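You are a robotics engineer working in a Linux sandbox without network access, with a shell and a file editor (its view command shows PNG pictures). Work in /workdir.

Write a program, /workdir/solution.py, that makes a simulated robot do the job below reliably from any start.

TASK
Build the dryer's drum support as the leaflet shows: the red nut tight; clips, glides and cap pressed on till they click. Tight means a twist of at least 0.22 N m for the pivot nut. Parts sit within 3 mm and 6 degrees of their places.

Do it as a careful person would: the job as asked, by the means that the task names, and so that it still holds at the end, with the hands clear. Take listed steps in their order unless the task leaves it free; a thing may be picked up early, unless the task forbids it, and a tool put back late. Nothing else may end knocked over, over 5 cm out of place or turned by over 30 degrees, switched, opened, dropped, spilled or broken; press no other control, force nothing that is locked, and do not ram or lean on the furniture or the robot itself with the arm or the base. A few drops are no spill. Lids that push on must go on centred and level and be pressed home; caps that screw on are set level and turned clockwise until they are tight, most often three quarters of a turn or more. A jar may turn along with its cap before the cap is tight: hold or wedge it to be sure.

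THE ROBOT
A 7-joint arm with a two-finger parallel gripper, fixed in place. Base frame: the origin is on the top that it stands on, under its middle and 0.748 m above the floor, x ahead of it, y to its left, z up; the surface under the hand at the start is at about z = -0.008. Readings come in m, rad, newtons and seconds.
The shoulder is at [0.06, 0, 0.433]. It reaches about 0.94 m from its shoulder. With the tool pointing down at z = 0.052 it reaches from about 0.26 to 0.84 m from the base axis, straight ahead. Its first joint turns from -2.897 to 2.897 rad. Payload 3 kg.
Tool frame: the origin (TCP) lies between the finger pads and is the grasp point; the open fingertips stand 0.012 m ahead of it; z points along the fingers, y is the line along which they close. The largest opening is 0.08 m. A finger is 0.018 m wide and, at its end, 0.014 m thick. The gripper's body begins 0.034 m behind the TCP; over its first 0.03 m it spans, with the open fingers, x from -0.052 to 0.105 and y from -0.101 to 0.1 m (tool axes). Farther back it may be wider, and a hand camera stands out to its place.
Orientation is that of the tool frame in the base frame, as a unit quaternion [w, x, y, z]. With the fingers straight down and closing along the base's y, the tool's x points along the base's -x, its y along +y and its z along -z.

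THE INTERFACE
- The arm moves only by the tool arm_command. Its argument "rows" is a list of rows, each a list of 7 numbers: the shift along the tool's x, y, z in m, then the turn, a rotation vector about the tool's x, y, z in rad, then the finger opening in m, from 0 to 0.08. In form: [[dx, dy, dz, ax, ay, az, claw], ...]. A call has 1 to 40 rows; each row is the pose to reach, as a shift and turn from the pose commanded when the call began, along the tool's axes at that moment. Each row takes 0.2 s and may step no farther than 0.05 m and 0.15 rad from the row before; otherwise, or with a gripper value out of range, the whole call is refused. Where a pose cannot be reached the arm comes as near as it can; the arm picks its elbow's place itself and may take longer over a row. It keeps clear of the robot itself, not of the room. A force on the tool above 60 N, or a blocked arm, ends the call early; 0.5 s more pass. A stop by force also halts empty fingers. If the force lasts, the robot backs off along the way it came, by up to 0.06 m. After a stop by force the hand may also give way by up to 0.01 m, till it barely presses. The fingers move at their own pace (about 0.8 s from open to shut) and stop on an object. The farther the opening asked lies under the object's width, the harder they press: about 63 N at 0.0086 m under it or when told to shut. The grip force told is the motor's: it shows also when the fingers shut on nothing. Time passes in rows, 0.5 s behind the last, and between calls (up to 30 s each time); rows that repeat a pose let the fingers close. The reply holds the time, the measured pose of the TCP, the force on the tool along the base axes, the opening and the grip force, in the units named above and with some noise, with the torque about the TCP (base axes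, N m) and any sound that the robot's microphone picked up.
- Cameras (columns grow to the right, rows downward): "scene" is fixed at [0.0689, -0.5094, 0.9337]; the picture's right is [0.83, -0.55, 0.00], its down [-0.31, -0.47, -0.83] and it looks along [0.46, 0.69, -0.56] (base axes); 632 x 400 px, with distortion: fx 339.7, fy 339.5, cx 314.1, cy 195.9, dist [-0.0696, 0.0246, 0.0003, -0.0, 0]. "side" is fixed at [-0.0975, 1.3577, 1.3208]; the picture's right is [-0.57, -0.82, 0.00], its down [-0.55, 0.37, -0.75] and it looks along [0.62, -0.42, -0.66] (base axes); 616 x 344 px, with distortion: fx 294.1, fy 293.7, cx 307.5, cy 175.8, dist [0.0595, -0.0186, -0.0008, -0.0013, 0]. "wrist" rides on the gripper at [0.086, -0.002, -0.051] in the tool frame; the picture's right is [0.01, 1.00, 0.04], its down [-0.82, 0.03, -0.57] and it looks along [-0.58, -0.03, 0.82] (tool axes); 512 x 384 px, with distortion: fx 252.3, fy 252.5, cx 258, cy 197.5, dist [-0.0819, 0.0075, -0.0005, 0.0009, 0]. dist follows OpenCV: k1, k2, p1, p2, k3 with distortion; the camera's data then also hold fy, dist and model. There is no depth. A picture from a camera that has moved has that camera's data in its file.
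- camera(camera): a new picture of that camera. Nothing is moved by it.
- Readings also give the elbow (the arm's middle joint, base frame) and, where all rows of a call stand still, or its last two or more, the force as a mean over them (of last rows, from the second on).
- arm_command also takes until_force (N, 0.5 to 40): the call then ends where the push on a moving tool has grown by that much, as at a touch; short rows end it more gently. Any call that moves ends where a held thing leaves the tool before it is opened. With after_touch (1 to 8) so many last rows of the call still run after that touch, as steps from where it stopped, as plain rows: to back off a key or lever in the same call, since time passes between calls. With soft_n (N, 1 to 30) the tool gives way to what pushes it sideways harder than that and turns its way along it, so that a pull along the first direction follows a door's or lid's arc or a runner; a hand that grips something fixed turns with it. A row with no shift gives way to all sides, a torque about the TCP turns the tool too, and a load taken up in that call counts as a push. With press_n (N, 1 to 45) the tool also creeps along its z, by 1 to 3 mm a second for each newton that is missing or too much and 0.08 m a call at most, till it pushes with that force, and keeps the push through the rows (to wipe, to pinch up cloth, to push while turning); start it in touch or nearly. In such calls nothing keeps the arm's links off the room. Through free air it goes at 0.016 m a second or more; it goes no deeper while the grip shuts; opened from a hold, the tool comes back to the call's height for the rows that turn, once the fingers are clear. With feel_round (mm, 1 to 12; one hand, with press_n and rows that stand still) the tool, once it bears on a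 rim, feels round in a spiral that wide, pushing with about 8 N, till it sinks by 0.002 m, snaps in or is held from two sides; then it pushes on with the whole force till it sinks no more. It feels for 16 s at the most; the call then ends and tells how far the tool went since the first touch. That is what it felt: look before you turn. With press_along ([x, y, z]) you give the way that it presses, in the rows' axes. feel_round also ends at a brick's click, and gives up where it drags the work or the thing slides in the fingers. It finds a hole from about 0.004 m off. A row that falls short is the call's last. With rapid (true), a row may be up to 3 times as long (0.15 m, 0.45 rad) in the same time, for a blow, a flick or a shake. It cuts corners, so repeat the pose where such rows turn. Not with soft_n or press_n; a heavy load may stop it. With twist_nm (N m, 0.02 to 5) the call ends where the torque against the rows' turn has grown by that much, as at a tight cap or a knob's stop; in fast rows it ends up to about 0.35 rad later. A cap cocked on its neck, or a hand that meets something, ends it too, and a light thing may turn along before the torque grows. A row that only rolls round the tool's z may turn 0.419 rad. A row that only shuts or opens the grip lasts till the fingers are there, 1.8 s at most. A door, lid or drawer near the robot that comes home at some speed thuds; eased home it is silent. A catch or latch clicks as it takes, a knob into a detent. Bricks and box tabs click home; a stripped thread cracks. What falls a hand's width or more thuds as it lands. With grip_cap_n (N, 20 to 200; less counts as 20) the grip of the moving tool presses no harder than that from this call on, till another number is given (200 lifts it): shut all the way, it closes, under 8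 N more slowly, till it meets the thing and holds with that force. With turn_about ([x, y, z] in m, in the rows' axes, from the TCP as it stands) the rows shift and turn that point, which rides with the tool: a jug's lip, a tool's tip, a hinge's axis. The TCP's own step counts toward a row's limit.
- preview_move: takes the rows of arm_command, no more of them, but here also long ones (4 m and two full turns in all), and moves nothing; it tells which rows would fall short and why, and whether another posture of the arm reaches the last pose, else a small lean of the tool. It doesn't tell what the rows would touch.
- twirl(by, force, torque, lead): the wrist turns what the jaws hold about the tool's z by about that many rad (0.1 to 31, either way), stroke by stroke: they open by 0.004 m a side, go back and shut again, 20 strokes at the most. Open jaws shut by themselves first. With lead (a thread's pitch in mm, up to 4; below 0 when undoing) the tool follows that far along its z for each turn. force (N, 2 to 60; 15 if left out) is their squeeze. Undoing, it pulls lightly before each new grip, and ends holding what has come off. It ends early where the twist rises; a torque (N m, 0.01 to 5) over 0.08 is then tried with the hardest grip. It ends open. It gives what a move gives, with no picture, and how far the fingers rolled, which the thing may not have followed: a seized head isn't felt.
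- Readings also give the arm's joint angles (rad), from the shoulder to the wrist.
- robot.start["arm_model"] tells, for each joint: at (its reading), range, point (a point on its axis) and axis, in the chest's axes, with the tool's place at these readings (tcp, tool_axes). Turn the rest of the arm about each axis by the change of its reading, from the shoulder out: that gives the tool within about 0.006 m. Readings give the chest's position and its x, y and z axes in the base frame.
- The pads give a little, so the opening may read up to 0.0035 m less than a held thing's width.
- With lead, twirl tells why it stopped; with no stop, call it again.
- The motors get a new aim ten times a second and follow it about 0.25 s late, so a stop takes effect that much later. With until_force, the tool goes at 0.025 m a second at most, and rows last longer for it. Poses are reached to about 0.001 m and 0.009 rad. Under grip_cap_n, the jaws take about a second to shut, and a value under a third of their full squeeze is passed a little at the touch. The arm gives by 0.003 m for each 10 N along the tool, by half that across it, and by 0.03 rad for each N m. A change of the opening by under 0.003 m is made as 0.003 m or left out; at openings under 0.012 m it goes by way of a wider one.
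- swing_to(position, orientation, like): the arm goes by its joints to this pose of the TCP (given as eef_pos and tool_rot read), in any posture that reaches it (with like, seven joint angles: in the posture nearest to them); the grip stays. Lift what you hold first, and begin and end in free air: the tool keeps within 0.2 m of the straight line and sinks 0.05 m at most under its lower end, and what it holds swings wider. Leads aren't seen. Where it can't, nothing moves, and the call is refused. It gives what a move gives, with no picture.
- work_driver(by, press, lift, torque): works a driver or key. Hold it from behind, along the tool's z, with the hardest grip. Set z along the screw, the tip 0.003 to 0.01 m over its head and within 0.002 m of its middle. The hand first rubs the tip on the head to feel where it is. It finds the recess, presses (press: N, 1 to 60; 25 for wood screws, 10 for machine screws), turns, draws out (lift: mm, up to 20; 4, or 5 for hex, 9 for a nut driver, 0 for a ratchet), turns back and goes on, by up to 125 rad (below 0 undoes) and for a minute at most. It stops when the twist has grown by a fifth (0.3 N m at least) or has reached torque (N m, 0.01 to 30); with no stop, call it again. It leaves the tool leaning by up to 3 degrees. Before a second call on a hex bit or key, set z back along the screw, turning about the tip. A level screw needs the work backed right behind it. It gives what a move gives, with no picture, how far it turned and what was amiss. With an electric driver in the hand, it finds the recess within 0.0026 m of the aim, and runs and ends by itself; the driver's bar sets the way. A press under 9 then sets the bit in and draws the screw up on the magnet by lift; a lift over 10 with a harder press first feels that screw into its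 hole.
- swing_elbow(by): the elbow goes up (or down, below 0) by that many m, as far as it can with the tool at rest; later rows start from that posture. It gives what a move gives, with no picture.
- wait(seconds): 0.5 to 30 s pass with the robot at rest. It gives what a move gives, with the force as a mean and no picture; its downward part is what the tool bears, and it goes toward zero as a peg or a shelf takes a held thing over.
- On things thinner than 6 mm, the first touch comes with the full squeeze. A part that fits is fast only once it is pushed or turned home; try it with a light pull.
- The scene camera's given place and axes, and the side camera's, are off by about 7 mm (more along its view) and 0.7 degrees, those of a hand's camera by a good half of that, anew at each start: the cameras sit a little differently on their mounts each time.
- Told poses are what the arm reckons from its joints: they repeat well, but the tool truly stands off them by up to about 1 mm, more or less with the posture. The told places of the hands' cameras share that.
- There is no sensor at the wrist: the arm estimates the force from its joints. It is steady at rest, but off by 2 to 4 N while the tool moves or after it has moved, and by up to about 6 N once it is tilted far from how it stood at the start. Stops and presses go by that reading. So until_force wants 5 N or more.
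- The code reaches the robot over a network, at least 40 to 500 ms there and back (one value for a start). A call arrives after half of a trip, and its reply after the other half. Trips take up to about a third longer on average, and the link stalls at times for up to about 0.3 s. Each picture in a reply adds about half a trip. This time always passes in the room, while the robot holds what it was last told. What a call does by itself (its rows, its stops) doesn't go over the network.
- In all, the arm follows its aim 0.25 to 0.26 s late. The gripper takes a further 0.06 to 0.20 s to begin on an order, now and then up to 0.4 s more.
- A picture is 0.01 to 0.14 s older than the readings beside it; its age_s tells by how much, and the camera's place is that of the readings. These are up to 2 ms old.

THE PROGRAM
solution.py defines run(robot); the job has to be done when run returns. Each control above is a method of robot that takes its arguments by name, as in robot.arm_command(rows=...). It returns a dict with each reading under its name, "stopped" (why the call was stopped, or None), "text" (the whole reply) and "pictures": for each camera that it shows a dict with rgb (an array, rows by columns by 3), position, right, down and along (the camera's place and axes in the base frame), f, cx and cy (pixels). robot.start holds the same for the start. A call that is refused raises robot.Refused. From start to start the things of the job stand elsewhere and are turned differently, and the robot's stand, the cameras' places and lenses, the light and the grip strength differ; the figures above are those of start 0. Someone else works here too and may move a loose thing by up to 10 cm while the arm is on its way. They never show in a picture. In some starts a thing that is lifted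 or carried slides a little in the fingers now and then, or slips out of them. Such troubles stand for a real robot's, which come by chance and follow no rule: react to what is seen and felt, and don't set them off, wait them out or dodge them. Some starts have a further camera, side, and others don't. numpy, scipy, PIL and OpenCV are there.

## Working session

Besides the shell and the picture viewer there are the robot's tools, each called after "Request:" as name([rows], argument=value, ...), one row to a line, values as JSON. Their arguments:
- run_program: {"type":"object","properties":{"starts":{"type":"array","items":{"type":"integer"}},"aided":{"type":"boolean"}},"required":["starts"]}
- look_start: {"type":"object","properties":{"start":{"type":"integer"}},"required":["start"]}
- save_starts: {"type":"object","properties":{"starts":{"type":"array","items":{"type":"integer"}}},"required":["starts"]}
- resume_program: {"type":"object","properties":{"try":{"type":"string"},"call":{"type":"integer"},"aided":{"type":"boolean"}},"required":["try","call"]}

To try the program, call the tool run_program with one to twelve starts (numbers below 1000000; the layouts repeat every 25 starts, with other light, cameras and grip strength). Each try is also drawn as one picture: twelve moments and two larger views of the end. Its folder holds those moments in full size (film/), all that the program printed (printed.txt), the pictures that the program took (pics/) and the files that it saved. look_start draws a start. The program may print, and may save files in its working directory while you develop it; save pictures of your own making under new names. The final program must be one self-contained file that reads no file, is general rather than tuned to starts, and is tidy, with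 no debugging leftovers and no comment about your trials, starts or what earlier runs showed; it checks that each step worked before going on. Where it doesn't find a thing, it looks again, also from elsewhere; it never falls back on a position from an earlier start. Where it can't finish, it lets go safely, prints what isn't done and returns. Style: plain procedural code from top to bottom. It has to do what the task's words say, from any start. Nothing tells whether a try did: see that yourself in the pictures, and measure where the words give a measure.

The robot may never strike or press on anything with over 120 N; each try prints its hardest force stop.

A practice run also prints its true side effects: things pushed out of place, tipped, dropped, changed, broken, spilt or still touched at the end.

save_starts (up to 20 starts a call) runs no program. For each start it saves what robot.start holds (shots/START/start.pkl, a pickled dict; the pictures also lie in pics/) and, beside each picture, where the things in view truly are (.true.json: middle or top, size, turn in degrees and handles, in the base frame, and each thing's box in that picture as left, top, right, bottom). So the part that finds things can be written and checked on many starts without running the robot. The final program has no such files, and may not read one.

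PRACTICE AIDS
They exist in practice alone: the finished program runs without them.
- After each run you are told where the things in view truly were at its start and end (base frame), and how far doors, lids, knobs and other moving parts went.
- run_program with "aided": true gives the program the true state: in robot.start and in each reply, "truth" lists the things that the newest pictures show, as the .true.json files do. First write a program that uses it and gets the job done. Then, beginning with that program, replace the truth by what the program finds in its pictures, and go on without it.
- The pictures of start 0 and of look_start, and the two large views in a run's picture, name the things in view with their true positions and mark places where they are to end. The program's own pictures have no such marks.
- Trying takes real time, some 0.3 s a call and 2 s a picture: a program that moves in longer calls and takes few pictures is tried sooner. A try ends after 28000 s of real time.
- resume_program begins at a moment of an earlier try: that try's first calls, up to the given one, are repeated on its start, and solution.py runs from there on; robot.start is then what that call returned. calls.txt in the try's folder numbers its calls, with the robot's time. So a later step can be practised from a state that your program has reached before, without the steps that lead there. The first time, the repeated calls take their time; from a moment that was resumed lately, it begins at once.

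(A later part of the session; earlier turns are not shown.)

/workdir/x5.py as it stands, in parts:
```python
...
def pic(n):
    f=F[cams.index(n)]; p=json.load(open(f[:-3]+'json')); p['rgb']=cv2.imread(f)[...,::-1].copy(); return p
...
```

```bash
cd /workdir && cat src/75_mount.py src/80_job.py
```

```text
# ---------------------------------------------------------------- mounting parts

PRESSED = ("glide", "clip", "cap")
SEATED = 0.0045
NUT_TIGHT, NUT_LEAD, NUT_TRAVEL = 0.22, 1.25, 0.007


def nearest_alike(kind, pose, like):
    """The pose, turned as the part's symmetry allows to come nearest to another."""
    if len(ALIKE[kind]) > 3:
        return pose @ turned(Z * heading((inv(pose) @ like)[:3, 0]))
    return min(pose @ ALIKE[kind], key=lambda one: norm(turn_of(inv(one) @ like)))


def refit_seat(job, seat, view):
    """Fits the bracket, and the idler arm if it bears the seat, to a close view; tells whether that worked."""
    before, base = job.bracket.pose, base_of(job, seat)
    fit(job, [job.bracket], [view], [freedom(0.003, 0.01, 0.002, 0.0005)], (6, 4, 3, 2, 1.5), job.things)
    carry_along(job, before)
    keep(job, "bracket", view, [job.bracket], inv(before) @ job.bracket.pose)  #dev
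    if base.seat:
        before = base.pose  #dev
        fit(job, [base], [view], [freedom(0, 0.01, 0.0005)], (4, 3, 2, 1.5), job.things)
        keep(job, "base", view, [base], inv(before) @ base.pose)  #dev
    return edge_match(job, job.bracket, [view], job.things) > 0.5


def line_up(job, seat):
    """Brings the held part over its post, checked by a look at both; gives the access and the part's place."""
    for _ in range(4):
        access = seat_access(job, job.held, seat, job.in_hand, job.width)
        if not access:
            break
        go_to(job, access)
        view = take_view(job)
        look_in_hand(job, view)
        if not refit_seat(job, seat, view):
            job.failed.append(access.joints)
            find_again(job, job.bracket, looks_at_bracket(job) + [view])
            continue
        home = nearest_alike(seat.kind, seat_pose(job, seat), job.held.pose)
        off = inv(home) @ job.held.pose
        if norm(off[:2, 3]) < 0.01 and norm(turn_of(off)) < 0.12:
            return access, home
    raise Setback(f"the {seat.kind} cannot be brought to its place as it is held")


def push(job, force, *goals, rest=8, **options):
    """Presses along the bracket's posts."""
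    along = -job.tool[:3, :3].T @ job.bracket.pose[:3, 2]
    return move(job, *goals, rest=rest, press_n=force, press_along=along.tolist(), **options)


def thread(job, seat, home):
    """Lowers the held part onto its post, feeling round where it bears; tells whether it went down."""
    def tool_at(height, turn=0.0):
        return home @ placed(turned(Z * turn), Z * height) @ inv(job.in_hand)

    def height():
        check_hold(job)
        tell("off", inv(home) @ job.tool @ job.in_hand)  #dev
        return (inv(home) @ job.tool @ job.in_hand)[2, 3]

    top, lowest = seat.post * job.scale, LET_DROP.get(seat.kind, -MM)
    down = lowest + 0.005 + NUT_TRAVEL * (seat.kind == "nut")
    move(job, tool_at(top + 0.012), tool_at(top + 0.004), step=0.006)
    move(job, tool_at(top + 0.002), tool_at(lowest), step=0.004, until_force=7)
    for spiral in (4, 0, 6):
        now = height()
        if job.clicked or now < down:
            return True
        if spiral:
            push(job, 10, feel_round=spiral)
        else:
            push(job, 10, *(tool_at(now, 0.05 * np.sin(k * np.pi / 6)) for k in range(25)), rest=0)
    return job.clicked or height() < down


def set_in(job, seat):
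    """Puts the held part on its post, presses it if it is to click, and lets go."""
    for _ in range(3):
        access, home = line_up(job, seat)
        job.clicked = False
        if thread(job, seat, home) or move(job, access.start, step=0.01, until_force=12)["stopped"]:
            break
        job.failed.append(access.joints)
    else:
        raise Setback(f"the {seat.kind} did not go onto its post")
    if seat.kind in PRESSED and not job.clicked:
        push(job, 25)
        push(job, 2, rest=5)
    let_go(job, access.gap, shifted(home[:3, 2] * APPROACH) @ job.tool)


def height_on_post(job, part, seat):
    """By a look, how high a part stands over its place; raises a setback if it is not on its post."""
    part.seat, views = seat, [take_view(job)]
    for side in (1.5, 1.5, None):
        if not refit_seat(job, seat, views[0]) and len(views) > 1:
            find_again(job, job.bracket, looks_at_bracket(job) + views)
        part.pose = home = nearest_alike(part.kind, seat_pose(job, seat), part.pose)
        guesses = [new_thing(part.kind, home, part.size) for _ in range(2)]
        search(job, guesses[1:], views, np.outer(np.arange(3 * MM, seat.post * job.scale, MM), home[:3, 2]), 2)
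        covers = others(job.things, [part])
        for guess in guesses:
            fit(job, [guess], views, [freedom(0.02, 0.03, 0.0005, 0.002)], (5, 4, 3, 2, 1.5), covers)
        matches = [edge_match(job, guess, views, covers) for guess in guesses]
        part.pose = guesses[np.argmax(matches)].pose
        keep(job, "after", views[0], [part], inv(home) @ part.pose)  #dev
        height = (inv(home) @ part.pose)[2, 3]
        if max(matches) > (0.45 if side is None else 0.6):
            return height
        if side:
            views = looks(job, [(middle_of(part), 0.16, 0.75, heading(job.tool[:3, 0]) + side)]) + views
    job.things, job.last_seen = others(job.things, [part]), [middle_of(part)]
    raise Setback(f"the {part.kind} is not on its post")


def reach_over(job, part, depth, gap, sweep):
    """Brings the upright hand down over a part on its post, till the fingertips are this deep under its top."""
    top = ARM_THICK * MM if part.kind == "idler arm" else part.shape.height
    axis = placed(nearest_alike(part.kind, seat_pose(job, part.seat), part.pose), carry(part.pose, Z * top * job.scale))
    tools = axis @ shifted(Z * (0.012 - depth)) @ turns_about_z(24) @ pointing_down(0)
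    obstacles = obstacles_of(job, [part, job.bracket])
    if sweep and clearance(obstacles, swept(tools, job.hand)).min() < 0:
        raise Setback(f"there is no room to turn the {part.kind}")
    access = best_access(job, tools, tools @ shifted(-Z * APPROACH), [gap], gap, obstacles)
    if not access:
        raise Setback(f"the hand cannot get over the {part.kind}")
    go_to(job, access)
    move(job, access.tool, step=0.01, until_force=7)


def press_home(job, part):
    """Presses on a part's top with the fingertips, which straddle a post that stands out."""
    reach_over(job, part, MM, 0.0 if part.kind in ("glide", "cap") else 0.0145 * job.scale, False)
    push(job, 12, rest=5)
    push(job, 25)
    if part.kind in PRESSED and not job.clicked:
        push(job, 45)
        if not job.clicked:
            move(job, job.tool @ shifted(Z * 0.002), step=0.001, rest=3)
    push(job, 2, rest=5)
    move(job, job.way_back)


def tighten(job):
    """Nudges the nut on with the hardest grip; tells whether it bore the twist that makes it tight.

    The hand bears down on the nut, so that the bracket does not turn along with it. The torque reading is off by
    another amount after each move, so only what fades from it as the pads give counts.
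    """
    start = job.tool[:3, 3]
    move(job, job.tool @ turned(-Z * 0.9), grip=job.width + 0.016)
    move(job, grip=0, rest=4, grip_cap_n=200, soft_n=3)
    push(job, 14, rest=5)
    twists, borne = [], 0.0
    while len(twists) < 8 and borne < 1.4 * NUT_TIGHT:
        loaded = move(job, job.tool @ turned(Z * 0.08))["wrist_torque"][2]
        twists.append(loaded - note(job, job.robot.wait(seconds=3))["wrist_torque"][2])
        borne = max(borne, sum(twists[-3:]) / 3)
    print("Twists", *np.round(twists, 2))  #dev
    move(job, grip=job.width + 0.016, rest=2)
    print("Sank", round((start - job.tool[:3, 3])[2] * 1e3, 1))  #dev
    move(job, placed(job.tool, start))
    print(f"The nut bore a twist of {borne:.2f} N m.")
    return borne > NUT_TIGHT


def screw_down(job, part, cocked):
    """Runs the nut down, back first if it is cocked, and tightens it; tells whether it is tight."""
    reach_over(job, part, 0.007, job.width + 0.012, True)
    if cocked:
        note(job, job.robot.twirl(by=-4, force=35, lead=-NUT_LEAD))
    for spell in range(5):
        reply = note(job, job.robot.twirl(by=25, force=35, torque=1.6 * NUT_TIGHT, lead=NUT_LEAD))
        tight = bool(reply["stopped"] or spell >= 2) and tighten(job)
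        if tight:
            break
    move(job, job.tool @ shifted(-Z * APPROACH))
    job.way_back = None
    return tight


def make_fast(job, part, seat):
    """Works on a part on its post till it is down, has clicked if it is pressed, and is tight if it is the nut."""
    fast = job.clicked if part.kind in PRESSED else part.kind != "nut"
    for attempt in range(4):
        height = height_on_post(job, part, seat)
        if height < SEATED and fast:
            return True
        if attempt == 3:
            return False
        if part.kind == "nut":
            fast = screw_down(job, part, fast)
        else:
            press_home(job, part)
            fast |= job.clicked
# ---------------------------------------------------------------- the job

def draw_back(job):
    """Takes the hand back out the way that it went in."""
    move(job, rest=3)
    if job.way_back is not None:
        move(job, job.way_back, step=0.01, until_force=25)


def put_on(job, seat):
    """One step of the leaflet, begun anew after each setback; tells whether it is done."""
    job.failed, job.tried = [], job.joints
    for _ in range(12):
        try:
            if job.held:
                check_hold(job)
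                put_down(job)
            part = next((thing for thing in job.things if thing.seat is seat), None)
            if not part:
                part = seek(job, seat.kind)
                access = plan_taking(job, part, seat)
                print("   plan", *access.why)  #dev
                take(job, part, access)
                if not access.direct:
                    continue
                set_in(job, seat)
            return make_fast(job, part, seat)
        except (Setback, job.robot.Refused) as setback:
            print(f"Setback: {setback}.")
            job.failed.append(job.tried)
            draw_back(job)
    return False


def clear_hands(job):
    """Sets down what is still held and lifts the hand away."""
    if job.held:
        drop = heights_of(job, new_thing(job.held.kind, job.tool @ job.in_hand, job.scale)).min()
        move(job, shifted(-Z * drop) @ job.tool, until_force=7)
        let_go(job, job.gap + 0.014, shifted(Z * APPROACH) @ job.tool)
    if not look_at(job, job.tool[:3, 3] * (1, 1, 0), 0.35):
        move(job, shifted(Z * 0.05) @ job.tool, until_force=10)


def run(robot):
    job, todo = new_job(robot), list(SEATS)
    try:
        survey(job)
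        while todo and put_on(job, todo[0]):
            todo.pop(0)
    except (Setback, robot.Refused) as setback:
        print(f"Stopped: {setback}.")
    try:
        clear_hands(job)
    except (Setback, robot.Refused) as setback:
        print(f"The hand may not be clear: {setback}.")
    print("Not done: " + ", ".join(seat.kind for seat in todo) if todo else "The drum support is built.")
```

```bash
cd /workdir && cat src/30_shapes.py src/31_models.py src/40_fit.py; cat x8.py; cat ed.py
```

```text
# ---------------------------------------------------------------- shapes, in mm at their usual size

def circle(radius, x=0.0, y=0.0, count=36):
    angles = np.arange(count) * 2 * np.pi / count
    return np.column_stack([x + radius * np.cos(angles), y + radius * np.sin(angles)])


def rectangle(length, width, x=0.0, y=0.0):
    return np.array([(1, 1), (-1, 1), (-1, -1), (1, -1)]) * (length / 2, width / 2) + (x, y)


def rounded(corners, radius):
    points = np.vstack([circle(radius, x, y, 24) for x, y in corners])
    return points[ConvexHull(points).vertices]


def level(outline, z):
    return np.column_stack([outline, np.full(len(outline), z)])


def prism(outline, bottom, top):
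    return np.vstack([level(outline, bottom), level(outline, top)])


def post(radius, bottom, top, x=0.0, y=0.0, chamfer=1.0):
    return np.vstack([prism(circle(radius, x, y), bottom, top - chamfer), level(circle(radius - chamfer, x, y), top)])


def make_shape(solids, marks=(), spacing=1.2, round_solids=(), drawn=99):
    """A model from convex solids, with the edges of the first `drawn` and of marks (closed lines on a face)."""
    lines, hulls, blocks = [], [], []
    for number, points in enumerate(solids):
        hull = ConvexHull(points)
        for face, neighbours in enumerate(hull.neighbors):
            for other in neighbours[neighbours > face]:
                one, two = hull.equations[[face, other], :3]
                if one @ two < 0.9999 and number < drawn:
                    lines.append((*points[np.intersect1d(hull.simplices[face], hull.simplices[other])],
                                  one, two, one @ two < 0.8))
        low, high = points.min(axis=0) * MM, points.max(axis=0) * MM
        hulls.append(Record(corners=points * MM, planes=np.unique(hull.equations.round(6), axis=0) * (1, 1, 1, MM),
                            middle=(low + high) / 2, span=norm(high - low) / 2))
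        blocks.append((np.eye(4), low, high, (high - low)[:2].min() / 2 * (number in round_solids)))
    for points, normal in marks:
        lines += [(a, b, normal, normal, True) for a, b in zip(points, np.roll(points, 1, axis=0))]
    rows = []
    for a, b, one, two, sharp in lines:
        count = int(np.ceil(norm(b - a) / spacing))
        rows += [((a + (b - a) * (k + 0.5) / count) * MM, (b - a) / count * MM, one, two, sharp) for k in range(count)]
    points, steps, one, two, sharp = map(np.array, zip(*rows))
    corners = np.vstack(solids) * MM
    return Record(points=points, steps=steps, one=one, two=two, sharp=sharp, hulls=hulls, blocks=blocks,
                  corners=corners, height=corners[:, 2].max(), radius=norm(corners[:, :2], axis=1).max())


def ring_shape(radius, height, bore):
    return make_shape([prism(circle(radius), 0, height)],
                      [(level(circle(bore), height), Z), (level(circle(bore), 0), -Z)], round_solids=[0])
PLATE = 14.0
AXLES, TABS, STUD, PIN = [(-105, 30), (105, 30)], [(-28, 50), (28, 50)], (-45, -42), (-5, -42)
ARM_HOLES, ARM_AXLE, ARM_THICK = (-47.5, -7.5), 47.5, 8.0
MAT, TUB, STICK = (681, 261), rounded(rectangle(184, 222), 25), 8.0
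TRIANGLE = rounded(circle(13.1, count=3), 3.8)

SHEET = placed(turned(X * 1.049), (0, -95.5, 6.3))
SHEET_FRAMES = [rectangle(403, 261, 0, 137.5), rectangle(403, 87, 0, 137.5), rectangle(101, 261, -50.5, 137.5),
                rectangle(101, 261, 151, 137.5)]

SHAPES = {
    "stand": make_shape([prism(rectangle(347, 346, -26.5, 43), 68, 101), prism(circle(125), -30, 68),
                         prism(rounded(rectangle(95, 20, 17), 70), 102, 500), prism(circle(50, -150, 170), 102, 1500)],
                        spacing=500, round_solids=[1, 2, 3]),
    "finger": make_shape([prism(rectangle(18, 14, 0, 7.5), -6, 10),
                          np.vstack([level(rectangle(18, 7, 0, 12), -5), level(rectangle(21, 9, 0, 22.5), -22)]),
                          prism(rectangle(22, 15, 0, 19.5), -42, -21)], spacing=50),
    "board": make_shape([prism(rectangle(692, 272), 0, 9.5)], [(level(rectangle(*MAT), 9.5), Z)], spacing=10, drawn=0),
    "leaflet": make_shape([np.vstack([carry(SHEET, prism(rectangle(421, 300, 0, 150), -3, 0)),
                                      level(rectangle(420, 1, 0, 96), 0)])],
                          [(carry(SHEET, level(frame, 0)), SHEET[:3, 2]) for frame in SHEET_FRAMES], spacing=12),
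    "basket": make_shape([prism(TUB, 59, 60), prism(TUB, 0, 59), prism(rectangle(150, 110), 60, 95),
                          prism(rectangle(110, 70), 95, 118)], spacing=8, drawn=1),
    "stick": make_shape([prism(rectangle(8, 42), 0, STICK)], spacing=50),
    "plate": make_shape([prism(rectangle(300, 150), PLATE - 1, PLATE)], spacing=15),
    "bracket": make_shape(
        [prism(rectangle(299.4, 149.4), 3.4, PLATE - 0.1)] + [post(6, PLATE, 70.2, *at, chamfer=1.2) for at in AXLES]
        + [post(3.9, PLATE, 38.6, *STUD), post(4, PLATE, 25.5, *PIN)]
        + [prism(rectangle(18.3, 3, *at), PLATE, 23.6) for at in TABS], spacing=2.5, round_solids=[1, 2, 3, 4]),
    "glide": make_shape([prism(rectangle(32, 16), 0, 14), prism(rectangle(29.8, 13.8), 14, 17.6)],
                        [(level(rectangle(19, 3.6), 0), -Z)]),
    "spacer": ring_shape(11, 12, 6.4),
    "roller": make_shape([prism(circle(37), 0, 18), prism(circle(13.1), 15, 30)],
                         [(level(circle(6.3), 30), Z), (level(circle(28), 18), Z),
                          (level(circle(6.3), 0), -Z), (level(circle(28), 0), -Z)], spacing=2.5, round_solids=[0, 1]),
    "washer": ring_shape(14, 3, 6.4),
    "clip": make_shape([prism(TRIANGLE, 0, 9)], [(level(circle(6.0), 9), Z), (level(circle(6.0), 0), -Z)]),
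    "idler arm": make_shape([prism(rectangle(127, 28), 0, ARM_THICK), post(5, ARM_THICK, 40, ARM_AXLE)],
                            [(level(circle(4.4, x), z), up) for x in ARM_HOLES for z, up in ((ARM_THICK, Z), (0, -Z))],
                            spacing=2.0, round_solids=[1]),
    "nut": make_shape([prism(circle(15), 6, 17), prism(circle(9), 0, 6)],
                      [(level(circle(4), 17), Z), (level(circle(4), 0), -Z)], round_solids=[0, 1]),
    "pulley": make_shape([prism(circle(26), 19, 22), prism(circle(22), 3, 19), prism(circle(26), 0, 3)],
                         [(level(circle(5.3), 22), Z), (level(circle(5.3), 0), -Z)],
                         spacing=2.5, round_solids=[0, 1, 2]),
    "cap": make_shape([np.vstack([prism(circle(10), 0, 12.8), level(circle(7.2), 14.9), level(circle(3.6), 16.2)])],
                      [(level(circle(5), 0), -Z)], round_solids=[0]),
}
SHAPES["basket"].blocks[:2] = [(np.eye(4), np.array([-120, -139, 0]) * MM, np.array([120, 139, 61]) * MM, 0.025)]
SHAPES["leaflet"].blocks = [(np.eye(4), np.array([-213, y, 0]) * MM, np.array([213, 98, z]) * MM, 0)
                            for y, z in ((-100, 8), (-10, 150))]
SHAPES["leaflet"].blocks.append((placed(SHEET, SHEET[:3, 3] * MM), np.array([-213, 0, -45]) * MM,
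                                 np.array([213, 303, 3]) * MM, 0))


# The leaflet's steps in their order: each part's place on the bracket and the top of the post that takes it, in mm.
IDLER = (STUD[0] - ARM_HOLES[0], STUD[1])
IDLER_AXLE = (IDLER[0] + ARM_AXLE, IDLER[1])
STEPS = [("glide", TABS, PLATE, 24), ("spacer", AXLES, PLATE, 70), ("roller", AXLES, 26, 70), ("washer", AXLES, 56, 70),
         ("clip", AXLES, 60, 70), ("idler arm", [IDLER], PLATE, 39), ("nut", [STUD], 22, 39),
         ("pulley", [IDLER_AXLE], 22, 54), ("cap", [IDLER_AXLE], 44, 54)]
SEATS = [Record(kind=kind, place=np.array([*at, height]) * MM, yaw=np.pi / 2 * (kind == "clip"),
                post=(top - height) * MM)
         for kind, places, height, top in STEPS for at in places]
# ---------------------------------------------------------------- fitting edge models to pictures

def new_thing(kind, pose, size=1.0, gripped=False):
    return Record(kind=kind, shape=SHAPES[kind], pose=pose, size=np.ones(3) * size, seat=None, gripped=gripped)


def middle_of(thing):
    return carry(thing.pose, Z * thing.shape.height * thing.size / 2)


def slopes(view):
    """How brightness and colour change from pixel to pixel, to the right and downward."""
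    if "slopes" not in view.maps:
        mixed = view.rgb.astype(np.float32) @ np.float32([[0.3, 0.7, 0.3], [0.55, -0.7, 0.3], [0.15, 0, -0.6]])
        smooth = cv2.GaussianBlur(mixed, (0, 0), 0.6)
        view.maps["slopes"] = [cv2.Scharr(smooth, -1, dx, dy) / 32 for dx, dy in ((1, 0), (0, 1))]
    return view.maps["slopes"]


def edge_strength(view, pixels, normals):
    """The strength of edges across the normals, at a row of pixels for each of them."""
    right, down = (sample(slope, pixels) for slope in slopes(view))
    nx, ny = normals[:, None, :1], normals[:, None, 1:]
    return np.sqrt(np.maximum(((right * nx + down * ny) ** 2 - (right * ny - down * nx) ** 2).sum(axis=-1), 0))


def hidden_by(thing, points, eye):
    """Which points of the room the thing hides from the eye."""
    into = inv(thing.pose)
    points, eye = carry(into, points) / thing.size, carry(into, eye) / thing.size
    rays, far, hidden = unit(eye - points), norm(eye - points, axis=1), np.zeros(len(points), bool)
    for hull in thing.shape.hulls:
        near = np.flatnonzero(norm(np.cross(hull.middle - points, rays), axis=1) < hull.span)
        if len(near):
            outside = points[near] @ hull.planes[:, :3].T + hull.planes[:, 3] + 0.05 * MM
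            rate = rays[near] @ hull.planes[:, :3].T + 1e-12
            enter = np.where(rate < 0, -outside / rate, 0).max(axis=1)
            hidden[near] |= enter < np.where(rate > 0, -outside / rate, far[near, None]).min(axis=1)
    return hidden


def seen_edges(job, view, thing, covers=()):
    """The thing's edge points that face the camera: where they lie, their normals and lengths in the picture."""
    shape, camera = thing.shape, camera_pose(job, view)
    rays = carry(inv(thing.pose), camera[:3, 3]) / thing.size - shape.points
    one, two = (shape.one * rays).sum(axis=1) > 0, (shape.two * rays).sum(axis=1) > 0
    index = np.flatnonzero((one != two) | (one & shape.sharp))
    for cover in [thing] + others(covers, [thing]) + (fingers_in(view) if thing.gripped else []):
        index = index[~hidden_by(cover, carry(thing.pose, shape.points[index] * thing.size), camera[:3, 3])]
    into, local = inv(camera) @ thing.pose, shape.points[index] * thing.size
    pixels = to_pixels(view, carry(into, local))
    along = to_pixels(view, carry(into, local + shape.steps[index] * thing.size)) - pixels
    shown = inside(view, pixels)
    if not thing.gripped:
        columns, rows = np.rint(pixels[shown]).astype(int).T
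        shown[shown] = open_field(job, view)[rows, columns] > 0
    return Record(local=local[shown], into=into, pixels=pixels[shown], normals=unit(along[shown, ::-1] * (1, -1)),
                  lengths=norm(along[shown], axis=1), share=shown.mean() if len(shown) else 0.0)


def nearest_edges(view, edges, reach):
    """For each edge point how far along its normal the picture's edge lies, in pixels, and how clear it is."""
    offsets = np.arange(-reach - 1.5, reach + 1.6, 0.5)
    strength = edge_strength(view, edges.pixels[:, None] + offsets[:, None] * edges.normals[:, None], edges.normals)
    centre = strength[:, 2:-2]
    peaks = centre * ((centre >= strength[:, 1:-3]) & (centre > strength[:, 3:-1]))
    rows, best = np.arange(len(peaks)), np.argmax(np.sqrt(peaks) * np.exp(-0.8 * (offsets[2:-2] / reach) ** 2), axis=1)
    before, top, after = (strength[rows, best + k] for k in (0, 2, 4))
    bend = np.maximum(4 * top - 2 * before - 2 * after, 1e-6)
    offset = offsets[best + 2] + np.clip((after - before) / bend, -0.6, 0.6)
    return offset, peaks[rows, best] ** 2 / (peaks[rows, best] ** 2 + 9)


def edge_rates(view, edges):
    """How the edge points move along their normals as the thing turns, shifts and grows, and as the camera moves."""
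    seen = carry(edges.into, edges.local)
    by_camera = np.column_stack([((to_pixels(view, seen + 1e-5 * axis) - edges.pixels) * edges.normals).sum(axis=1)
                                 for axis in np.eye(3)]) / 1e-5
    by_thing = by_camera @ edges.into[:3, :3]
    growth = by_thing * edges.local
    return (np.column_stack([np.cross(edges.local, by_thing), by_thing, growth, growth.sum(axis=1)]),
            -np.column_stack([np.cross(seen, by_camera), by_camera]))


def freedom(tilt=0.0, turn=0.0, slide=0.0, rise=0.0, stretch=(0, 0, 0), grow=0.0):
    """How far a fit may readily take a thing, along its own axes."""
    return np.maximum([tilt, tilt, turn, slide, slide, rise, *stretch, grow], 1e-7)


def fit(job, things, views, freedoms, reaches=(4, 3, 2, 1.5, 1.5), covers=(), camera=None):
    """Moves the things, and the wrist camera's mount if it has a freedom, till their edges meet the pictures'."""
    weights = np.concatenate([*freedoms, (freedom() if camera is None else camera)[:6]]) ** -2.0
    total = np.zeros(len(weights))
    for reach in reaches:
        tables = []
        for (number, thing), view in product(enumerate(things), views):
            edges = seen_edges(job, view, thing, covers)
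            if len(edges.pixels) > 5:
                rates = np.zeros((len(edges.pixels), len(weights)))
                rates[:, 10 * number:10 * number + 10], rates[:, -6:] = edge_rates(view, edges)
                offset, clear = nearest_edges(view, edges, reach)
                tables.append((rates, offset, clear * np.minimum(edges.lengths, 4) / 3))
        if not tables:
            return
        rates, offset, trust = map(np.concatenate, zip(*tables))
        step = np.zeros(len(weights))
        for width in (0.7, 0.45, 0.3):
            weighted = rates.T * trust / (1 + ((offset - rates @ step) / (width * reach)) ** 2)
            step = np.linalg.solve(weighted @ rates + np.diag(weights), weighted @ offset - weights * total)
        total += step
        for thing, change in zip(things, step[:-6].reshape(-1, 10)):
            thing.pose = thing.pose @ placed(turned(change[:3]), change[3:6])
            thing.size = thing.size * (1 + change[6:9] + change[9])
        if camera is not None:
            job.mount = job.mount @ placed(turned(step[-6:-3]), step[-3:])


def edge_lengths(job, thing, views, covers=()):
    """The length of the thing's edges that the pictures bear out, and of all that they should show, in pixels."""
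    met, length = 0.0, 1e-9
    for view in views:
        edges = seen_edges(job, view, thing, covers)
        if len(edges.pixels) > 5:
            offset, clear = nearest_edges(view, edges, 2)
            met += (edges.lengths * clear * np.exp(-0.5 * offset ** 2)).sum()
            length += edges.lengths.sum()
    return met, length


def edge_match(job, thing, views, covers=()):
    met, length = edge_lengths(job, thing, views, covers)
    return met / length


def evidence(job, thing, views, covers=()):
    """For a choice between poses: edges that are borne out speak for one, the others against it."""
    met, length = edge_lengths(job, thing, views, covers)
    return met ** 2.5 / length ** 2
from w import *
import glob,lib
lib.SHAPES['stick']=make_shape([prism(rectangle(8,32),0,8)],spacing=1.5)
ims=[]
for d in sorted(glob.glob('/workdir/runs/0[123][04]_*/close.pkl')):
    d=os.path.dirname(d)
    if '010' in d: continue
    for st,kind,spot,vs,pose in pickle.load(open(d+'/close.pkl','rb')):
        if kind!='washer' or st[0]>260: continue
        job,view,log=at(d,st[0]); restore(job,st); w=new_thing('washer',pose,job.scale)
        if not .004<heights_of(job,w).min()<.012: continue
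        V=[view(n) for n,g in vs]; job.things=[t for t in job.things if t.kind!='stick']+[w]
        base=placed(job.board.pose,w.pose[:3,3]); base[2,3]=ground(job,w.pose[:3,3])
        G=[new_thing('stick',base@shifted((x*MM,y*MM,0))) for x in(-3,0,3) for y in(-5,0,5)]
        for g in G: fit(job,[g],V,[freedom(0,0,.003)],(4,3,2,1.5),job.things)
        g=max(G,key=lambda g:evidence(job,g,V,job.things)); m0=edge_match(job,g,V,job.things); o0=(inv(base)@g.pose)[:2,3]*1e3
        fit(job,[g],V,[freedom(0,.03,.003,0,(.1,.1,.1))],(3,2,1.5,1.5),job.things)
        print(d[-9:],st[0],o0.round(1),round(m0,2),'|',(g.size*(8,32,8)).round(1),round(np.degrees(turn_of(inv(base)@g.pose)[2])),round(edge_match(job,g,V,job.things),2),round(job.scale,2))
def sub(name,*pairs):
    p='/workdir/'+(name if '/' in name else 'src/'+name)+'.py';s=open(p).read()
    for a,b in zip(pairs[::2],pairs[1::2]):
        assert s.count(a)==1,(name,s.count(a),a[:70])
        s=s.replace(a,b)
    open(p,'w').write(s)
def fn(name,func,new):
    import re
    p='/workdir/src/'+name+'.py';s=open(p).read()
    m=re.search(r'^def '+func+r'\(.*?(?=\n\n\n|\Z)',s,re.S|re.M);assert m,func
    s=s[:m.start()]+new.strip('\n')+s[m.end():]
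    open(p,'w').write(re.sub(r'\n{4,}','\n\n\n',s).rstrip('\n')+'\n')
```

```bash
cd /workdir && cat x5.py && ls runs | tail -12 && python3 -W ignore x5.py runs/032_start51020 2>&1 | sed -n 1,90p | cut -c1-150
```

```text
from tl import *
import sys
d=rundir(sys.argv[1]); calls=[l.split() for l in open(d+'/calls.txt')]
cams=[int(c[0]) for c in calls if c[-1]=='camera']
F=sorted(glob.glob(d+'/pics/*_wrist.png'),key=lambda f:int(f.split('/')[-1].split('_')[0]))[1:]
def pic(n):
    f=F[cams.index(n)]; p=json.load(open(f[:-3]+'json')); p['rgb']=cv2.imread(f)[...,::-1].copy(); return p
if __name__=='__main__':
    print(''.join((f' {c[0]}' if int(c[0])%20==0 else '')+c[-1][0] for c in calls if c[0].isdigit()))
032_start48011
032_start49013
032_start50023
032_start51020
032_start52014
033_start51020
034_start102
034_start105
034_start119
034_start19
034_start2
034_start5
ascscscscscsscscscs 20cscscscscascaaasscaa 40aaaacscscascaaasscaa 60aaaacscscascaaascaaa 80acscscascaaascaaaaac 100sscscascaaasscaaaacs 120cscascaaasc
```

```bash
cd /workdir && cat src/20_camera.py && cat w.py && cat r3.py
```

```text
# ---------------------------------------------------------------- pictures

def told_pose(picture):
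    pose = shifted(picture["position"])
    axes = np.column_stack([picture["right"], picture["down"], picture["along"]])
    pose[:3, :3] = Rotation.from_matrix(axes).as_matrix()
    return pose


def make_view(job, picture, on_wrist):
    """A picture with its lens and, for the wrist camera, the tool's pose and the opening."""
    lens = np.array([[picture["f"], 0, picture["cx"]], [0, picture.get("fy", picture["f"]), picture["cy"]], [0, 0, 1]])
    told = told_pose(picture)
    return Record(rgb=np.asarray(picture["rgb"]), lens=lens, dist=np.array(picture.get("dist", np.zeros(5)), float),
                  told=told, tool=told @ inv(job.told_mount) if on_wrist else None, gap=job.gap, maps={})


def camera_pose(job, view):
    return view.told if view.tool is None else view.tool @ job.mount


def take_view(job):
    view = make_view(job, job.robot.camera(camera="wrist")["pictures"]["wrist"], True)
    job.tool = view.tool
    return view


def to_pixels(view, points):
    """Pixels of points given in the camera's frame; those far outside its field stay outside."""
    depth = np.maximum(points[..., 2], 1e-4)
    x, y = np.clip(points[..., 0] / depth, -9, 9), np.clip(points[..., 1] / depth, -9, 9)
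    k1, k2, p1, p2, k3 = view.dist
    r = np.minimum(x * x + y * y, 3.0)
    gain = 1 + r * (k1 + r * (k2 + r * k3))
    bent = np.stack([x * gain + 2 * p1 * x * y + p2 * (r + 2 * x * x),
                     y * gain + 2 * p2 * x * y + p1 * (r + 2 * y * y)], axis=-1)
    return bent * view.lens.diagonal()[:2] + view.lens[:2, 2]


def project(job, view, points):
    return to_pixels(view, carry(inv(camera_pose(job, view)), points))


def inside(view, pixels, border=3):
    return ((pixels >= border) & (pixels <= np.array(view.rgb.shape[1::-1]) - 1 - border)).all(axis=-1)


def sample(image, pixels):
    """The image's values at a table of pixels."""
    return cv2.remap(image, pixels.astype(np.float32), None, cv2.INTER_LINEAR, borderMode=cv2.BORDER_REPLICATE)


def fingers_in(view):
    sides = () if view.tool is None else (0, np.pi)
    return [new_thing("finger", view.tool @ turned(Z * side) @ shifted(Y * view.gap / 2)) for side in sides]


def outline_of(job, view, things):
    """1 where the picture shows one of the things, else 0."""
    outline = np.zeros(view.rgb.shape[:2], np.uint8)
    for thing in things:
        for hull in thing.shape.hulls:
            pixels = project(job, view, carry(thing.pose, hull.corners * thing.size))
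            cv2.fillConvexPoly(outline, cv2.convexHull(np.rint(pixels).astype(np.int32)), 1)
    return outline


def open_field(job, view):
    """1 where the picture is not covered by the fingers, else 0."""
    if "field" not in view.maps:
        view.maps["field"] = 1 - cv2.dilate(outline_of(job, view, fingers_in(view)), np.ones((7, 7), np.uint8))
    return view.maps["field"]


def plan_view(job, view, image, points):
    """The image's values at a grid of points in the room, and which of them it shows."""
    pixels = project(job, view, points)
    return sample(image, pixels), inside(view, pixels) & (sample(open_field(job, view), pixels) > 0)


def flat_grid(frame, half_x, half_y, spacing):
    x, y = np.meshgrid(np.arange(-half_x, half_x, spacing), np.arange(-half_y, half_y, spacing))
    return carry(frame, np.stack([x, y, 0 * x], axis=-1))


def look_at(job, point, distance, slant=0.0, side=None, firmly=1.0):
    """A picture of a point from about this distance, this slant from the vertical and this side, or None."""
    upright = np.arcsin(-job.mount[0, 2])
    screens = [thing for thing in job.things if thing.kind in ("stand", "leaflet", "basket")]
    tools, costs = [], []
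    for yaw, more, farther in product(np.arange(-8, 8) * np.pi / 8, (0, -0.25, 0.25, 0.5), (1, 1.35, 1.8)):
        tool = pointing_down(yaw + (side or 0.0), upright - slant - more)
        tools.append(placed(tool, point - carry(tool @ job.mount, Z * distance * farther)))
        around = point + level(circle(0.02, count=4), 0)
        hidden = sum(hidden_by(thing, around, (tools[-1] @ job.mount)[:3, 3]).sum() for thing in screens)
        costs.append(2 * abs(more) + 2 * (farther - 1) + 0.7 * hidden + (0 if side is None else firmly * abs(yaw)))
    return take_view(job) if go_to_best(job, tools, costs) else None


def new_job(robot):
    arm = read_arm(robot.start)
    mount = inv(arm.tool) @ told_pose(robot.start["pictures"]["wrist"])
    job = Record(robot=robot, arm=arm, told_mount=mount, mount=mount, hand=hand_points(mount), grip=OPEN,
                 table=0.0, unseen=0.0, things=[new_thing("stand", np.eye(4))], held=None, in_hand=None, white=None,
                 scale=1.0, failed=[], blanks=[], last_seen=[], clicked=False, way_back=None)
    note(job, robot.start)
    return job
# w.py RUN call...: nearest obstacles at the pose after a call; draws all things in the last picture before it
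from m0 import *
import sys,os
def restore(job, st):
    _, job.mount, job.table, job.white, job.scale, th = st
    job.things = [new_thing(k, np.array(p), np.array(s)) for k, p, s, _ in th]
    for t, x in zip(job.things, th):
        t.seat = SEATS[x[3][0]] if x[3] else None
        if t.kind in ('board', 'bracket', 'leaflet', 'basket'): setattr(job, t.kind, t)
    job.hand = hand_points(job.mount); job.unseen = 0.035
def at(r,n):
    d,st,log=runlog(r);job=new_job(Record(start=st,n=n))
    S=[c[0] for c in pickle.load(open(d+'/close.pkl','rb'))]+pickle.load(open(d+'/marks.pkl','rb'))
    restore(job,max([s for s in S if s[0]<=n],key=lambda s:s[0]))
    def view(k):
        while log[k-1][0]!='camera': k-=1
        g=job.gap;job.gap=[l[2]['finger_gap'] for l in log[:k] if 'finger_gap' in l[2]][-1];v=make_view(job,picture(d,log,k),True);job.gap=g;v.n=k;return v
    note(job,[l[2] for l in log[:n] if 'finger_gap' in l[2]][-1])
    return job,view,log
if __name__=='__main__':
  ims=[]
  for a in sys.argv[1:]:
    if 'start' in a: r=a;continue
    n=int(a);job,view,log=at(r,n);o=[]
    for t in job.things:
        for nm,P in(('hand',job.hand),('fing',finger_points(job.gap))):
            D=np.min([distance_to(b,carry(job.tool,P)) for b in blocks_of(t)],axis=0)
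            if D.min()<.02:o.append(f'{t.kind}-{nm} {D.min()*1e3:.1f} {(P[D.argmin()]*1e3).round()}')
        c=link_clearance(job,blocks_of(t),job.joints[None])[0]
        if c<.03:o.append(f'{t.kind}-link {c*1e3:.0f}')
    print(r,n,job.tool[:3,3],'table',round(job.table,4),*o,sep='; ')
    v=view(n);im=draw(job,v,[t for t in job.things if t.kind!='stand'],np.array((0,0,512,384)),f=1.5,others=job.things,gam=.8)[::-1,::-1].copy();cv2.putText(im,f'{r[-3:]} {v.n}',(5,20),0,.6,(255,255,0),2);ims.append(im)
  save(os.environ.get('O','a'),grid(ims,2))
import pickle,sys,glob,time,numpy as np
import solution as S
from solution import *
class Rb: pass
for d in sorted(glob.glob('runs/020*')+glob.glob('runs/014*')):
    s,log=pickle.load(open(d+'/log.pkl','rb')); C=pickle.load(open(d+'/close.pkl','rb'))
    rb=Rb(); rb.start=s; job=new_job(rb)
    for st,kind,spot,views,pose in C:
        if kind!='washer': continue
        restore(job,st); part=new_thing(kind,pose,job.scale); job.things.append(part); note_stick(job,part)
        job.joints=np.array([r for n,k,r in log[:st[0]] if not isinstance(r,str) and 'joint angles' in r][-1]['joint angles'])
        seat=next(x for x in SEATS if not any(t.seat is x for t in job.things))
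        t=time.process_time()
        try: a=plan_taking(job,part,seat); print(d[-3:],st[0],round(heights_of(job,part).min()*1e3),*a.why,round(time.process_time()-t,1))
        except Setback as e: print(d,e)
```

```bash
cd /workdir && grep -n "def rundir" -A6 tl.py; cat > x9.py <<'E'
import sys
from x5 import *
for n in cams:
    if n>=int(sys.argv[2]):
        p=pic(n); e=np.array(p['position']); a=np.array(p['along']); print(n,(e-a*e[2]/a[2])[:2].round(2),round(-e[2]/a[2],2),end=' | ')
E
python3 -W ignore x9.py 032_start51020 150; echo; cat runs/032_start51020/printed.txt | cut -c1-130
```

```text
47:def rundir(r):
48-    return r if '/' in str(r) else sorted(glob.glob(f'/workdir/runs/*{r}'))[-1]
49-def runlog(r):
50-    d=rundir(r);st,log=pickle.load(open(d+'/log.pkl','rb'))
51-    for n,p in st['pictures'].items(): p['rgb']=cv2.imread(f'{d}/pics/000_{n}.png')[...,::-1].copy()
52-    return d,st,log
53-def picture(d,log,n):
154 [0.48 0.12] 0.22 | 156 [0.5 0.2] 0.26 | 158 [0.21 0.2 ] 0.35 | 160 [0.19 0.19] 0.16 | 163 [0.17 0.18] 0.18 | 170 [0.21 0.2 ] 0.35 | 172 [0.14 0.21] 0.33 | 174 [0.19 0.43] 0.33 | 176 [0.44 0.38] 0.33 | 178 [0.48 0.03] 0.46 | 180 [ 0.34 -0.08] 0.33 | 182 [ 0.6  -0.13] 0.33 | 184 [ 0.85 -0.18] 0.33 | 186 [0.9  0.04] 0.33 | 188 [ 0.78 -0.02] 0.15 | 190 [ 0.78 -0.01] 0.34 | 192 [0.48 0.03] 0.47 | 194 [0.39 0.15] 0.33 | 196 [0.65 0.1 ] 0.33 | 198 [0.69 0.32] 0.33 | 201 [0.95 0.27] 0.33 | 204 [ 0.09 -0.02] 0.33 | 206 [ 0.14 -0.13] 0.18 | 208 [ 0.15 -0.13] 0.24 | 247 [ 0.16 -0.01] 0.2 | 249 [ 0.18 -0.01] 0.26 | 251 [0.26 0.14] 0.16 | 253 [0.25 0.14] 0.27 | 255 [0.48 0.03] 0.46 | 258 [0.08 0.23] 0.25 | 260 [0.14 0.21] 0.24 | 262 [0.01 0.2 ] 0.25 | 264 [0.01 0.19] 0.24 | 267 [0.19 0.43] 0.24 | 269 [0.44 0.37] 0.24 | 271 [0.57 0.36] 0.15 | 273 [0.58 0.35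] 0.25 | 276 [0.68 0.42] 0.2 | 278 [0.68 0.41] 0.25 | 280 [0.7  0.32] 0.24 | 282 [0.69 0.44] 0.2 | 284 [0.69 0.44] 0.25 | 286 [0.94 0.26] 0.23 | 288 [0.89 0.04] 0.24 | 290 [ 1.02 -0.11] 0.26 | 292 [ 1.02 -0.11] 0.26 | 295 [ 1.11 -0.02] 0.46 | 297 [1.   0.09] 0.26 | 299 [0.99 0.09] 0.34 | 301 [0.9  0.05] 0.33 | 303 [0.65 0.1 ] 0.33 | 305 [0.53 0.17] 0.18 | 307 [0.56 0.18] 0.37 | 309 [0.39 0.15] 0.33 | 311 [0.44 0.38] 0.33 | 314 [0.69 0.32] 0.33 | 316 [0.48 0.03] 0.46 | 318 [ 0.34 -0.07] 0.33 | 320 [ 0.6  -0.13] 0.33 | 322 [ 0.85 -0.18] 0.33 | 324 [0.95 0.27] 0.33 | 329 [0.19 0.43] 0.33 | 331 [0.14 0.21] 0.33 | 333 [ 0.09 -0.02] 0.33 | 335 [ 0.14 -0.12] 0.19 | 337 [ 0.14 -0.12] 0.25 | 339 [ 0.1  -0.02] 0.23 | 341 [ 0.35 -0.07] 0.24 | 343 [0.31 0.08] 0.16 | 345 [0.3  0.07] 0.27 | 347 [0.12 0.18] 0.25 | 349 [0.14 0.21] 0.24 | 351 [0.02 0.2 ] 0.26 | 353 [0.02 0.19] 0.25 | 355 [-0.15  0.15] 0.35 | 357 [0.08 0.42] 0.49 | 359 [0.19 0.43] 0.24 | 361 [0.44 0.37] 0.24 | 363 [0.57 0.36] 0.15 | 365 [0.57 0.36] 0.25 | 367 [0.53 0.31] 0.15 | 369 [0.53 0.31] 0.25 | 371 [0.66 0.33] 0.15 | 373 [0.66 0.33] 0.26 | 375 [0.77 0.39] 0.2 | 377 [0.77 0.39] 0.25 | 379 [0.88 0.45] 0.26 | 382 [0.87 0.45] 0.34 | 385 [0.69 0.33] 0.33 | 388 [0.44 0.38] 0.33 | 390 [0.39 0.15] 0.33 | 392 [0.65 0.1 ] 0.33 | 394 [0.9  0.04] 0.33 | 396 [ 0.78 -0.02] 0.15 | 398 [ 0.78 -0.01] 0.34 | 400 [ 0.85 -0.18] 0.33 | 402 [ 0.6  -0.13] 0.33 | 404 [ 0.34 -0.08] 0.33 | 406 [ 0.09 -0.02] 0.33 | 408 [ 0.14 -0.12] 0.19 | 410 [ 0.14 -0.13] 0.34 | 412 [0.14 0.21] 0.33 | 414 [0.19 0.43] 0.33 | 419 [0.95 0.27] 0.33 | 421 [0.94 0.26] 0.23 | 423 [0.89 0.04] 0.24 | 425 [ 1.02 -0.1 ] 0.26 | 427 [ 1.02 -0.1 ] 0.26 | 430 [ 1.1  -0.02] 0.46 | 432 [0.97 0.08] 0.24 | 434 [0.97 0.09] 0.33 | 436 [0.9  0.05] 0.33 | 438 [0.65 0.1 ] 0.33 | 441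 [0.4  0.15] 0.33 | 443 [0.44 0.38] 0.33 | 446 [0.69 0.32] 0.33 | 448 [0.95 0.27] 0.33 | 450 [ 0.85 -0.18] 0.33 | 453 [ 0.6  -0.13] 0.33 | 455 [ 0.34 -0.07] 0.33 | 457 [ 0.09 -0.02] 0.33 | 459 [0.14 0.21] 0.33 | 461 [0.19 0.43] 0.33 | 463 [0.19 0.43] 0.24 | 465 [0.14 0.21] 0.24 | 467 [0.02 0.21] 0.25 | 469 [0.03 0.21] 0.25 | 472 [ 0.1  -0.01] 0.23 | 477 [-0.1   0.14] 0.35 | 480 [0.39 0.16] 0.24 | 482 [0.28 0.19] 0.16 | 484 [0.28 0.19] 0.26 | 486 [0.15 0.22] 0.2 | 488 [0.14 0.22] 0.26 | 490 [0.45 0.38] 0.24 | 492 [0.7  0.32] 0.24 | 494 [0.77 0.43] 0.2 | 496 [0.77 0.42] 0.26 | 498 [0.95 0.57] 0.35 | 500 [0.94 0.26] 0.23 | 502 [0.89 0.04] 0.24 | 504 [ 1.02 -0.1 ] 0.26 | 506 [ 1.02 -0.1 ] 0.26 | 509 [ 1.1  -0.02] 0.46 | 511 [0.9  0.05] 0.33 | 513 [0.65 0.1 ] 0.33 | 516 [0.39 0.15] 0.33 | 518 [0.44 0.38] 0.33 | 521 [0.69 0.32] 0.33 | 524 [0.95 0.27] 0.33 | 526 [ 0.85 -0.18] 0.33 | 529 [ 0.6  -0.13] 0.33 | 531 [ 0.34 -0.08] 0.33 | 533 [ 0.09 -0.02] 0.33 | 535 [ 0.15 -0.13] 0.18 | 537 [ 0.14 -0.13] 0.33 | 539 [0.14 0.21] 0.33 | 541 [0.19 0.43] 0.33 | 543 [0.19 0.43] 0.24 | 545 [0.14 0.21] 0.24 | 547 [0.02 0.21] 0.25 | 549 [0.03 0.21] 0.25 | 553 [-0.14  0.16] 0.34 | 555 [-0.14  0.16] 0.34 | 557 [0.14 0.21] 0.33 | 559 [0.19 0.43] 0.33 | 561 [0.44 0.38] 0.33 | 564 [0.69 0.32] 0.33 | 566 [0.65 0.1 ] 0.33 | 568 [0.9  0.04] 0.33 | 570 [ 0.79 -0.02] 0.16 | 572 [ 0.79 -0.01] 0.35 | 574 [ 0.69 -0.11] 0.18 | 576 [ 0.69 -0.11] 0.33 | 578 [0.48 0.03] 0.47 | 580 [ 0.34 -0.08] 0.33 | 582 [ 0.6  -0.13] 0.33 | 584 [ 0.85 -0.18] 0.33 | 586 [0.95 0.27] 0.33 | 588 [0.39 0.15] 0.33 | 590 [ 0.09 -0.02] 0.33 | 592 [ 0.15 -0.13] 0.18 | 594 [ 0.15 -0.13] 0.24 | 596 [ 0.18 -0.02] 0.19 | 598 [ 0.18 -0.02] 0.25 | 600 [0.12 0.09] 0.19 | 602 [0.12 0.09] 0.25 | 604 [ 0.1  -0.02] 0.23 | 606 [ 0.35 -0.07] 0.24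 | 608 [0.3  0.03] 0.15 | 610 [0.3  0.04] 0.25 | 612 [0.48 0.03] 0.46 | 615 [0.12 0.13] 0.2 | 617 [0.13 0.13] 0.26 | 619 [0.14 0.21] 0.24 | 621 [0.18 0.44] 0.24 | 625 [0.45 0.38] 0.24 | 627 [0.7  0.32] 0.24 | 629 [0.56 0.31] 0.15 | 631 [0.55 0.31] 0.26 | 633 [0.72 0.35] 0.15 | 635 [0.72 0.35] 0.25 | 637 [0.81 0.44] 0.19 | 639 [0.81 0.44] 0.25 | 641 [0.49 0.56] 0.56 | 644 [1.01 0.52] 0.6 | 646 [0.69 0.33] 0.33 | 649 [0.44 0.38] 0.33 | 651 [0.39 0.15] 0.33 | 653 [0.65 0.09] 0.33 | 655 [0.9  0.04] 0.33 | 657 [ 0.85 -0.18] 0.33 | 659 [ 0.6  -0.13] 0.33 | 661 [ 0.34 -0.08] 0.33 | 663 [ 0.09 -0.02] 0.33 | 665 [0.14 0.21] 0.33 | 667 [0.19 0.43] 0.33 | 672 [0.95 0.27] 0.33 | 674 [0.94 0.26] 0.23 | 676 [0.89 0.04] 0.24 | 678 [ 1.02 -0.1 ] 0.26 | 680 [ 1.02 -0.1 ] 0.26 | 683 [ 1.1  -0.02] 0.46 | 685 [0.9  0.05] 0.33 | 687 [0.65 0.1 ] 0.33 | 690 [0.39 0.15] 0.33 | 692 [0.44 0.38] 0.33 | 695 [0.69 0.32] 0.33 | 698 [0.95 0.27] 0.33 | 700 [ 0.85 -0.18] 0.33 | 703 [ 0.6  -0.13] 0.33 | 705 [ 0.34 -0.07] 0.33 | 707 [ 0.09 -0.02] 0.33 | 709 [ 0.15 -0.13] 0.18 | 711 [ 0.14 -0.13] 0.33 | 713 [0.14 0.21] 0.33 | 715 [0.19 0.43] 0.33 | 717 [0.19 0.43] 0.24 | 719 [0.14 0.21] 0.24 | 721 [0.03 0.21] 0.25 | 723 [0.03 0.21] 0.25 | 728 [-0.14  0.16] 0.26 | 738 [0.19 0.43] 0.33 | 740 [0.44 0.38] 0.33 | 743 [0.69 0.32] 0.33 | 745 [0.48 0.03] 0.46 | 747 [ 0.34 -0.07] 0.33 | 749 [ 0.6  -0.13] 0.33 | 751 [ 0.85 -0.18] 0.33 | 753 [0.9  0.05] 0.33 | 755 [0.65 0.09] 0.33 | 757 [0.39 0.15] 0.33 | 759 [0.14 0.21] 0.33 | 761 [ 0.09 -0.02] 0.33 | 763 [ 0.15 -0.13] 0.18 | 765 [ 0.14 -0.13] 0.33 | 767 [ 0.1  -0.22] 0.15 | 769 [ 0.1  -0.23] 0.15 | 771 [ 0.1  -0.23] 0.34 | 773 [ 0.01 -0.33] 0.18 | 775 [ 0.01 -0.33] 0.33 | 777 [ 0.04 -0.17] 0.2 | 779 [ 0.04 -0.18] 0.34 | 781 [-0.05 -0.28] 0.18 | 783 [-0.05 -0.28] 0.33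 | 785 [-0.16 -0.33] 0.18 | 787 [-0.17 -0.33] 0.33 | 789 [-0.29 -0.34] 0.14 | 791 [-0.29 -0.34] 0.34 | 794 [0.94 0.27] 0.33 | 796 [0.94 0.27] 0.23 | 798 [1.17 0.07] 0.46 | 801 [0.87 0.06] 0.36 | 
Setback: the fingers did not close well on the washer.
Setback: there is no room to take the washer.
Setback: the washer was not found.
Setback: there is no room to take the washer.
Setback: there is no room to take the washer.
Setback: there is no room to take the washer.
Setback: there is no room to take the washer.
Setback: there is no room to take the washer.
Setback: a swing was stopped: the force on the tool passed its limit at 84 N (the readings are from after the stop); the commanded
Setback: a swing was stopped: the force on the tool passed its limit at 96 N (the readings are from after the stop); the commanded
Setback: a swing was stopped: the force on the tool passed its limit at 74 N (the readings are from after the stop); the commanded
Setback: there is no room to take the washer.
Not done: washer, clip, clip, idler arm, nut, pulley, cap
```

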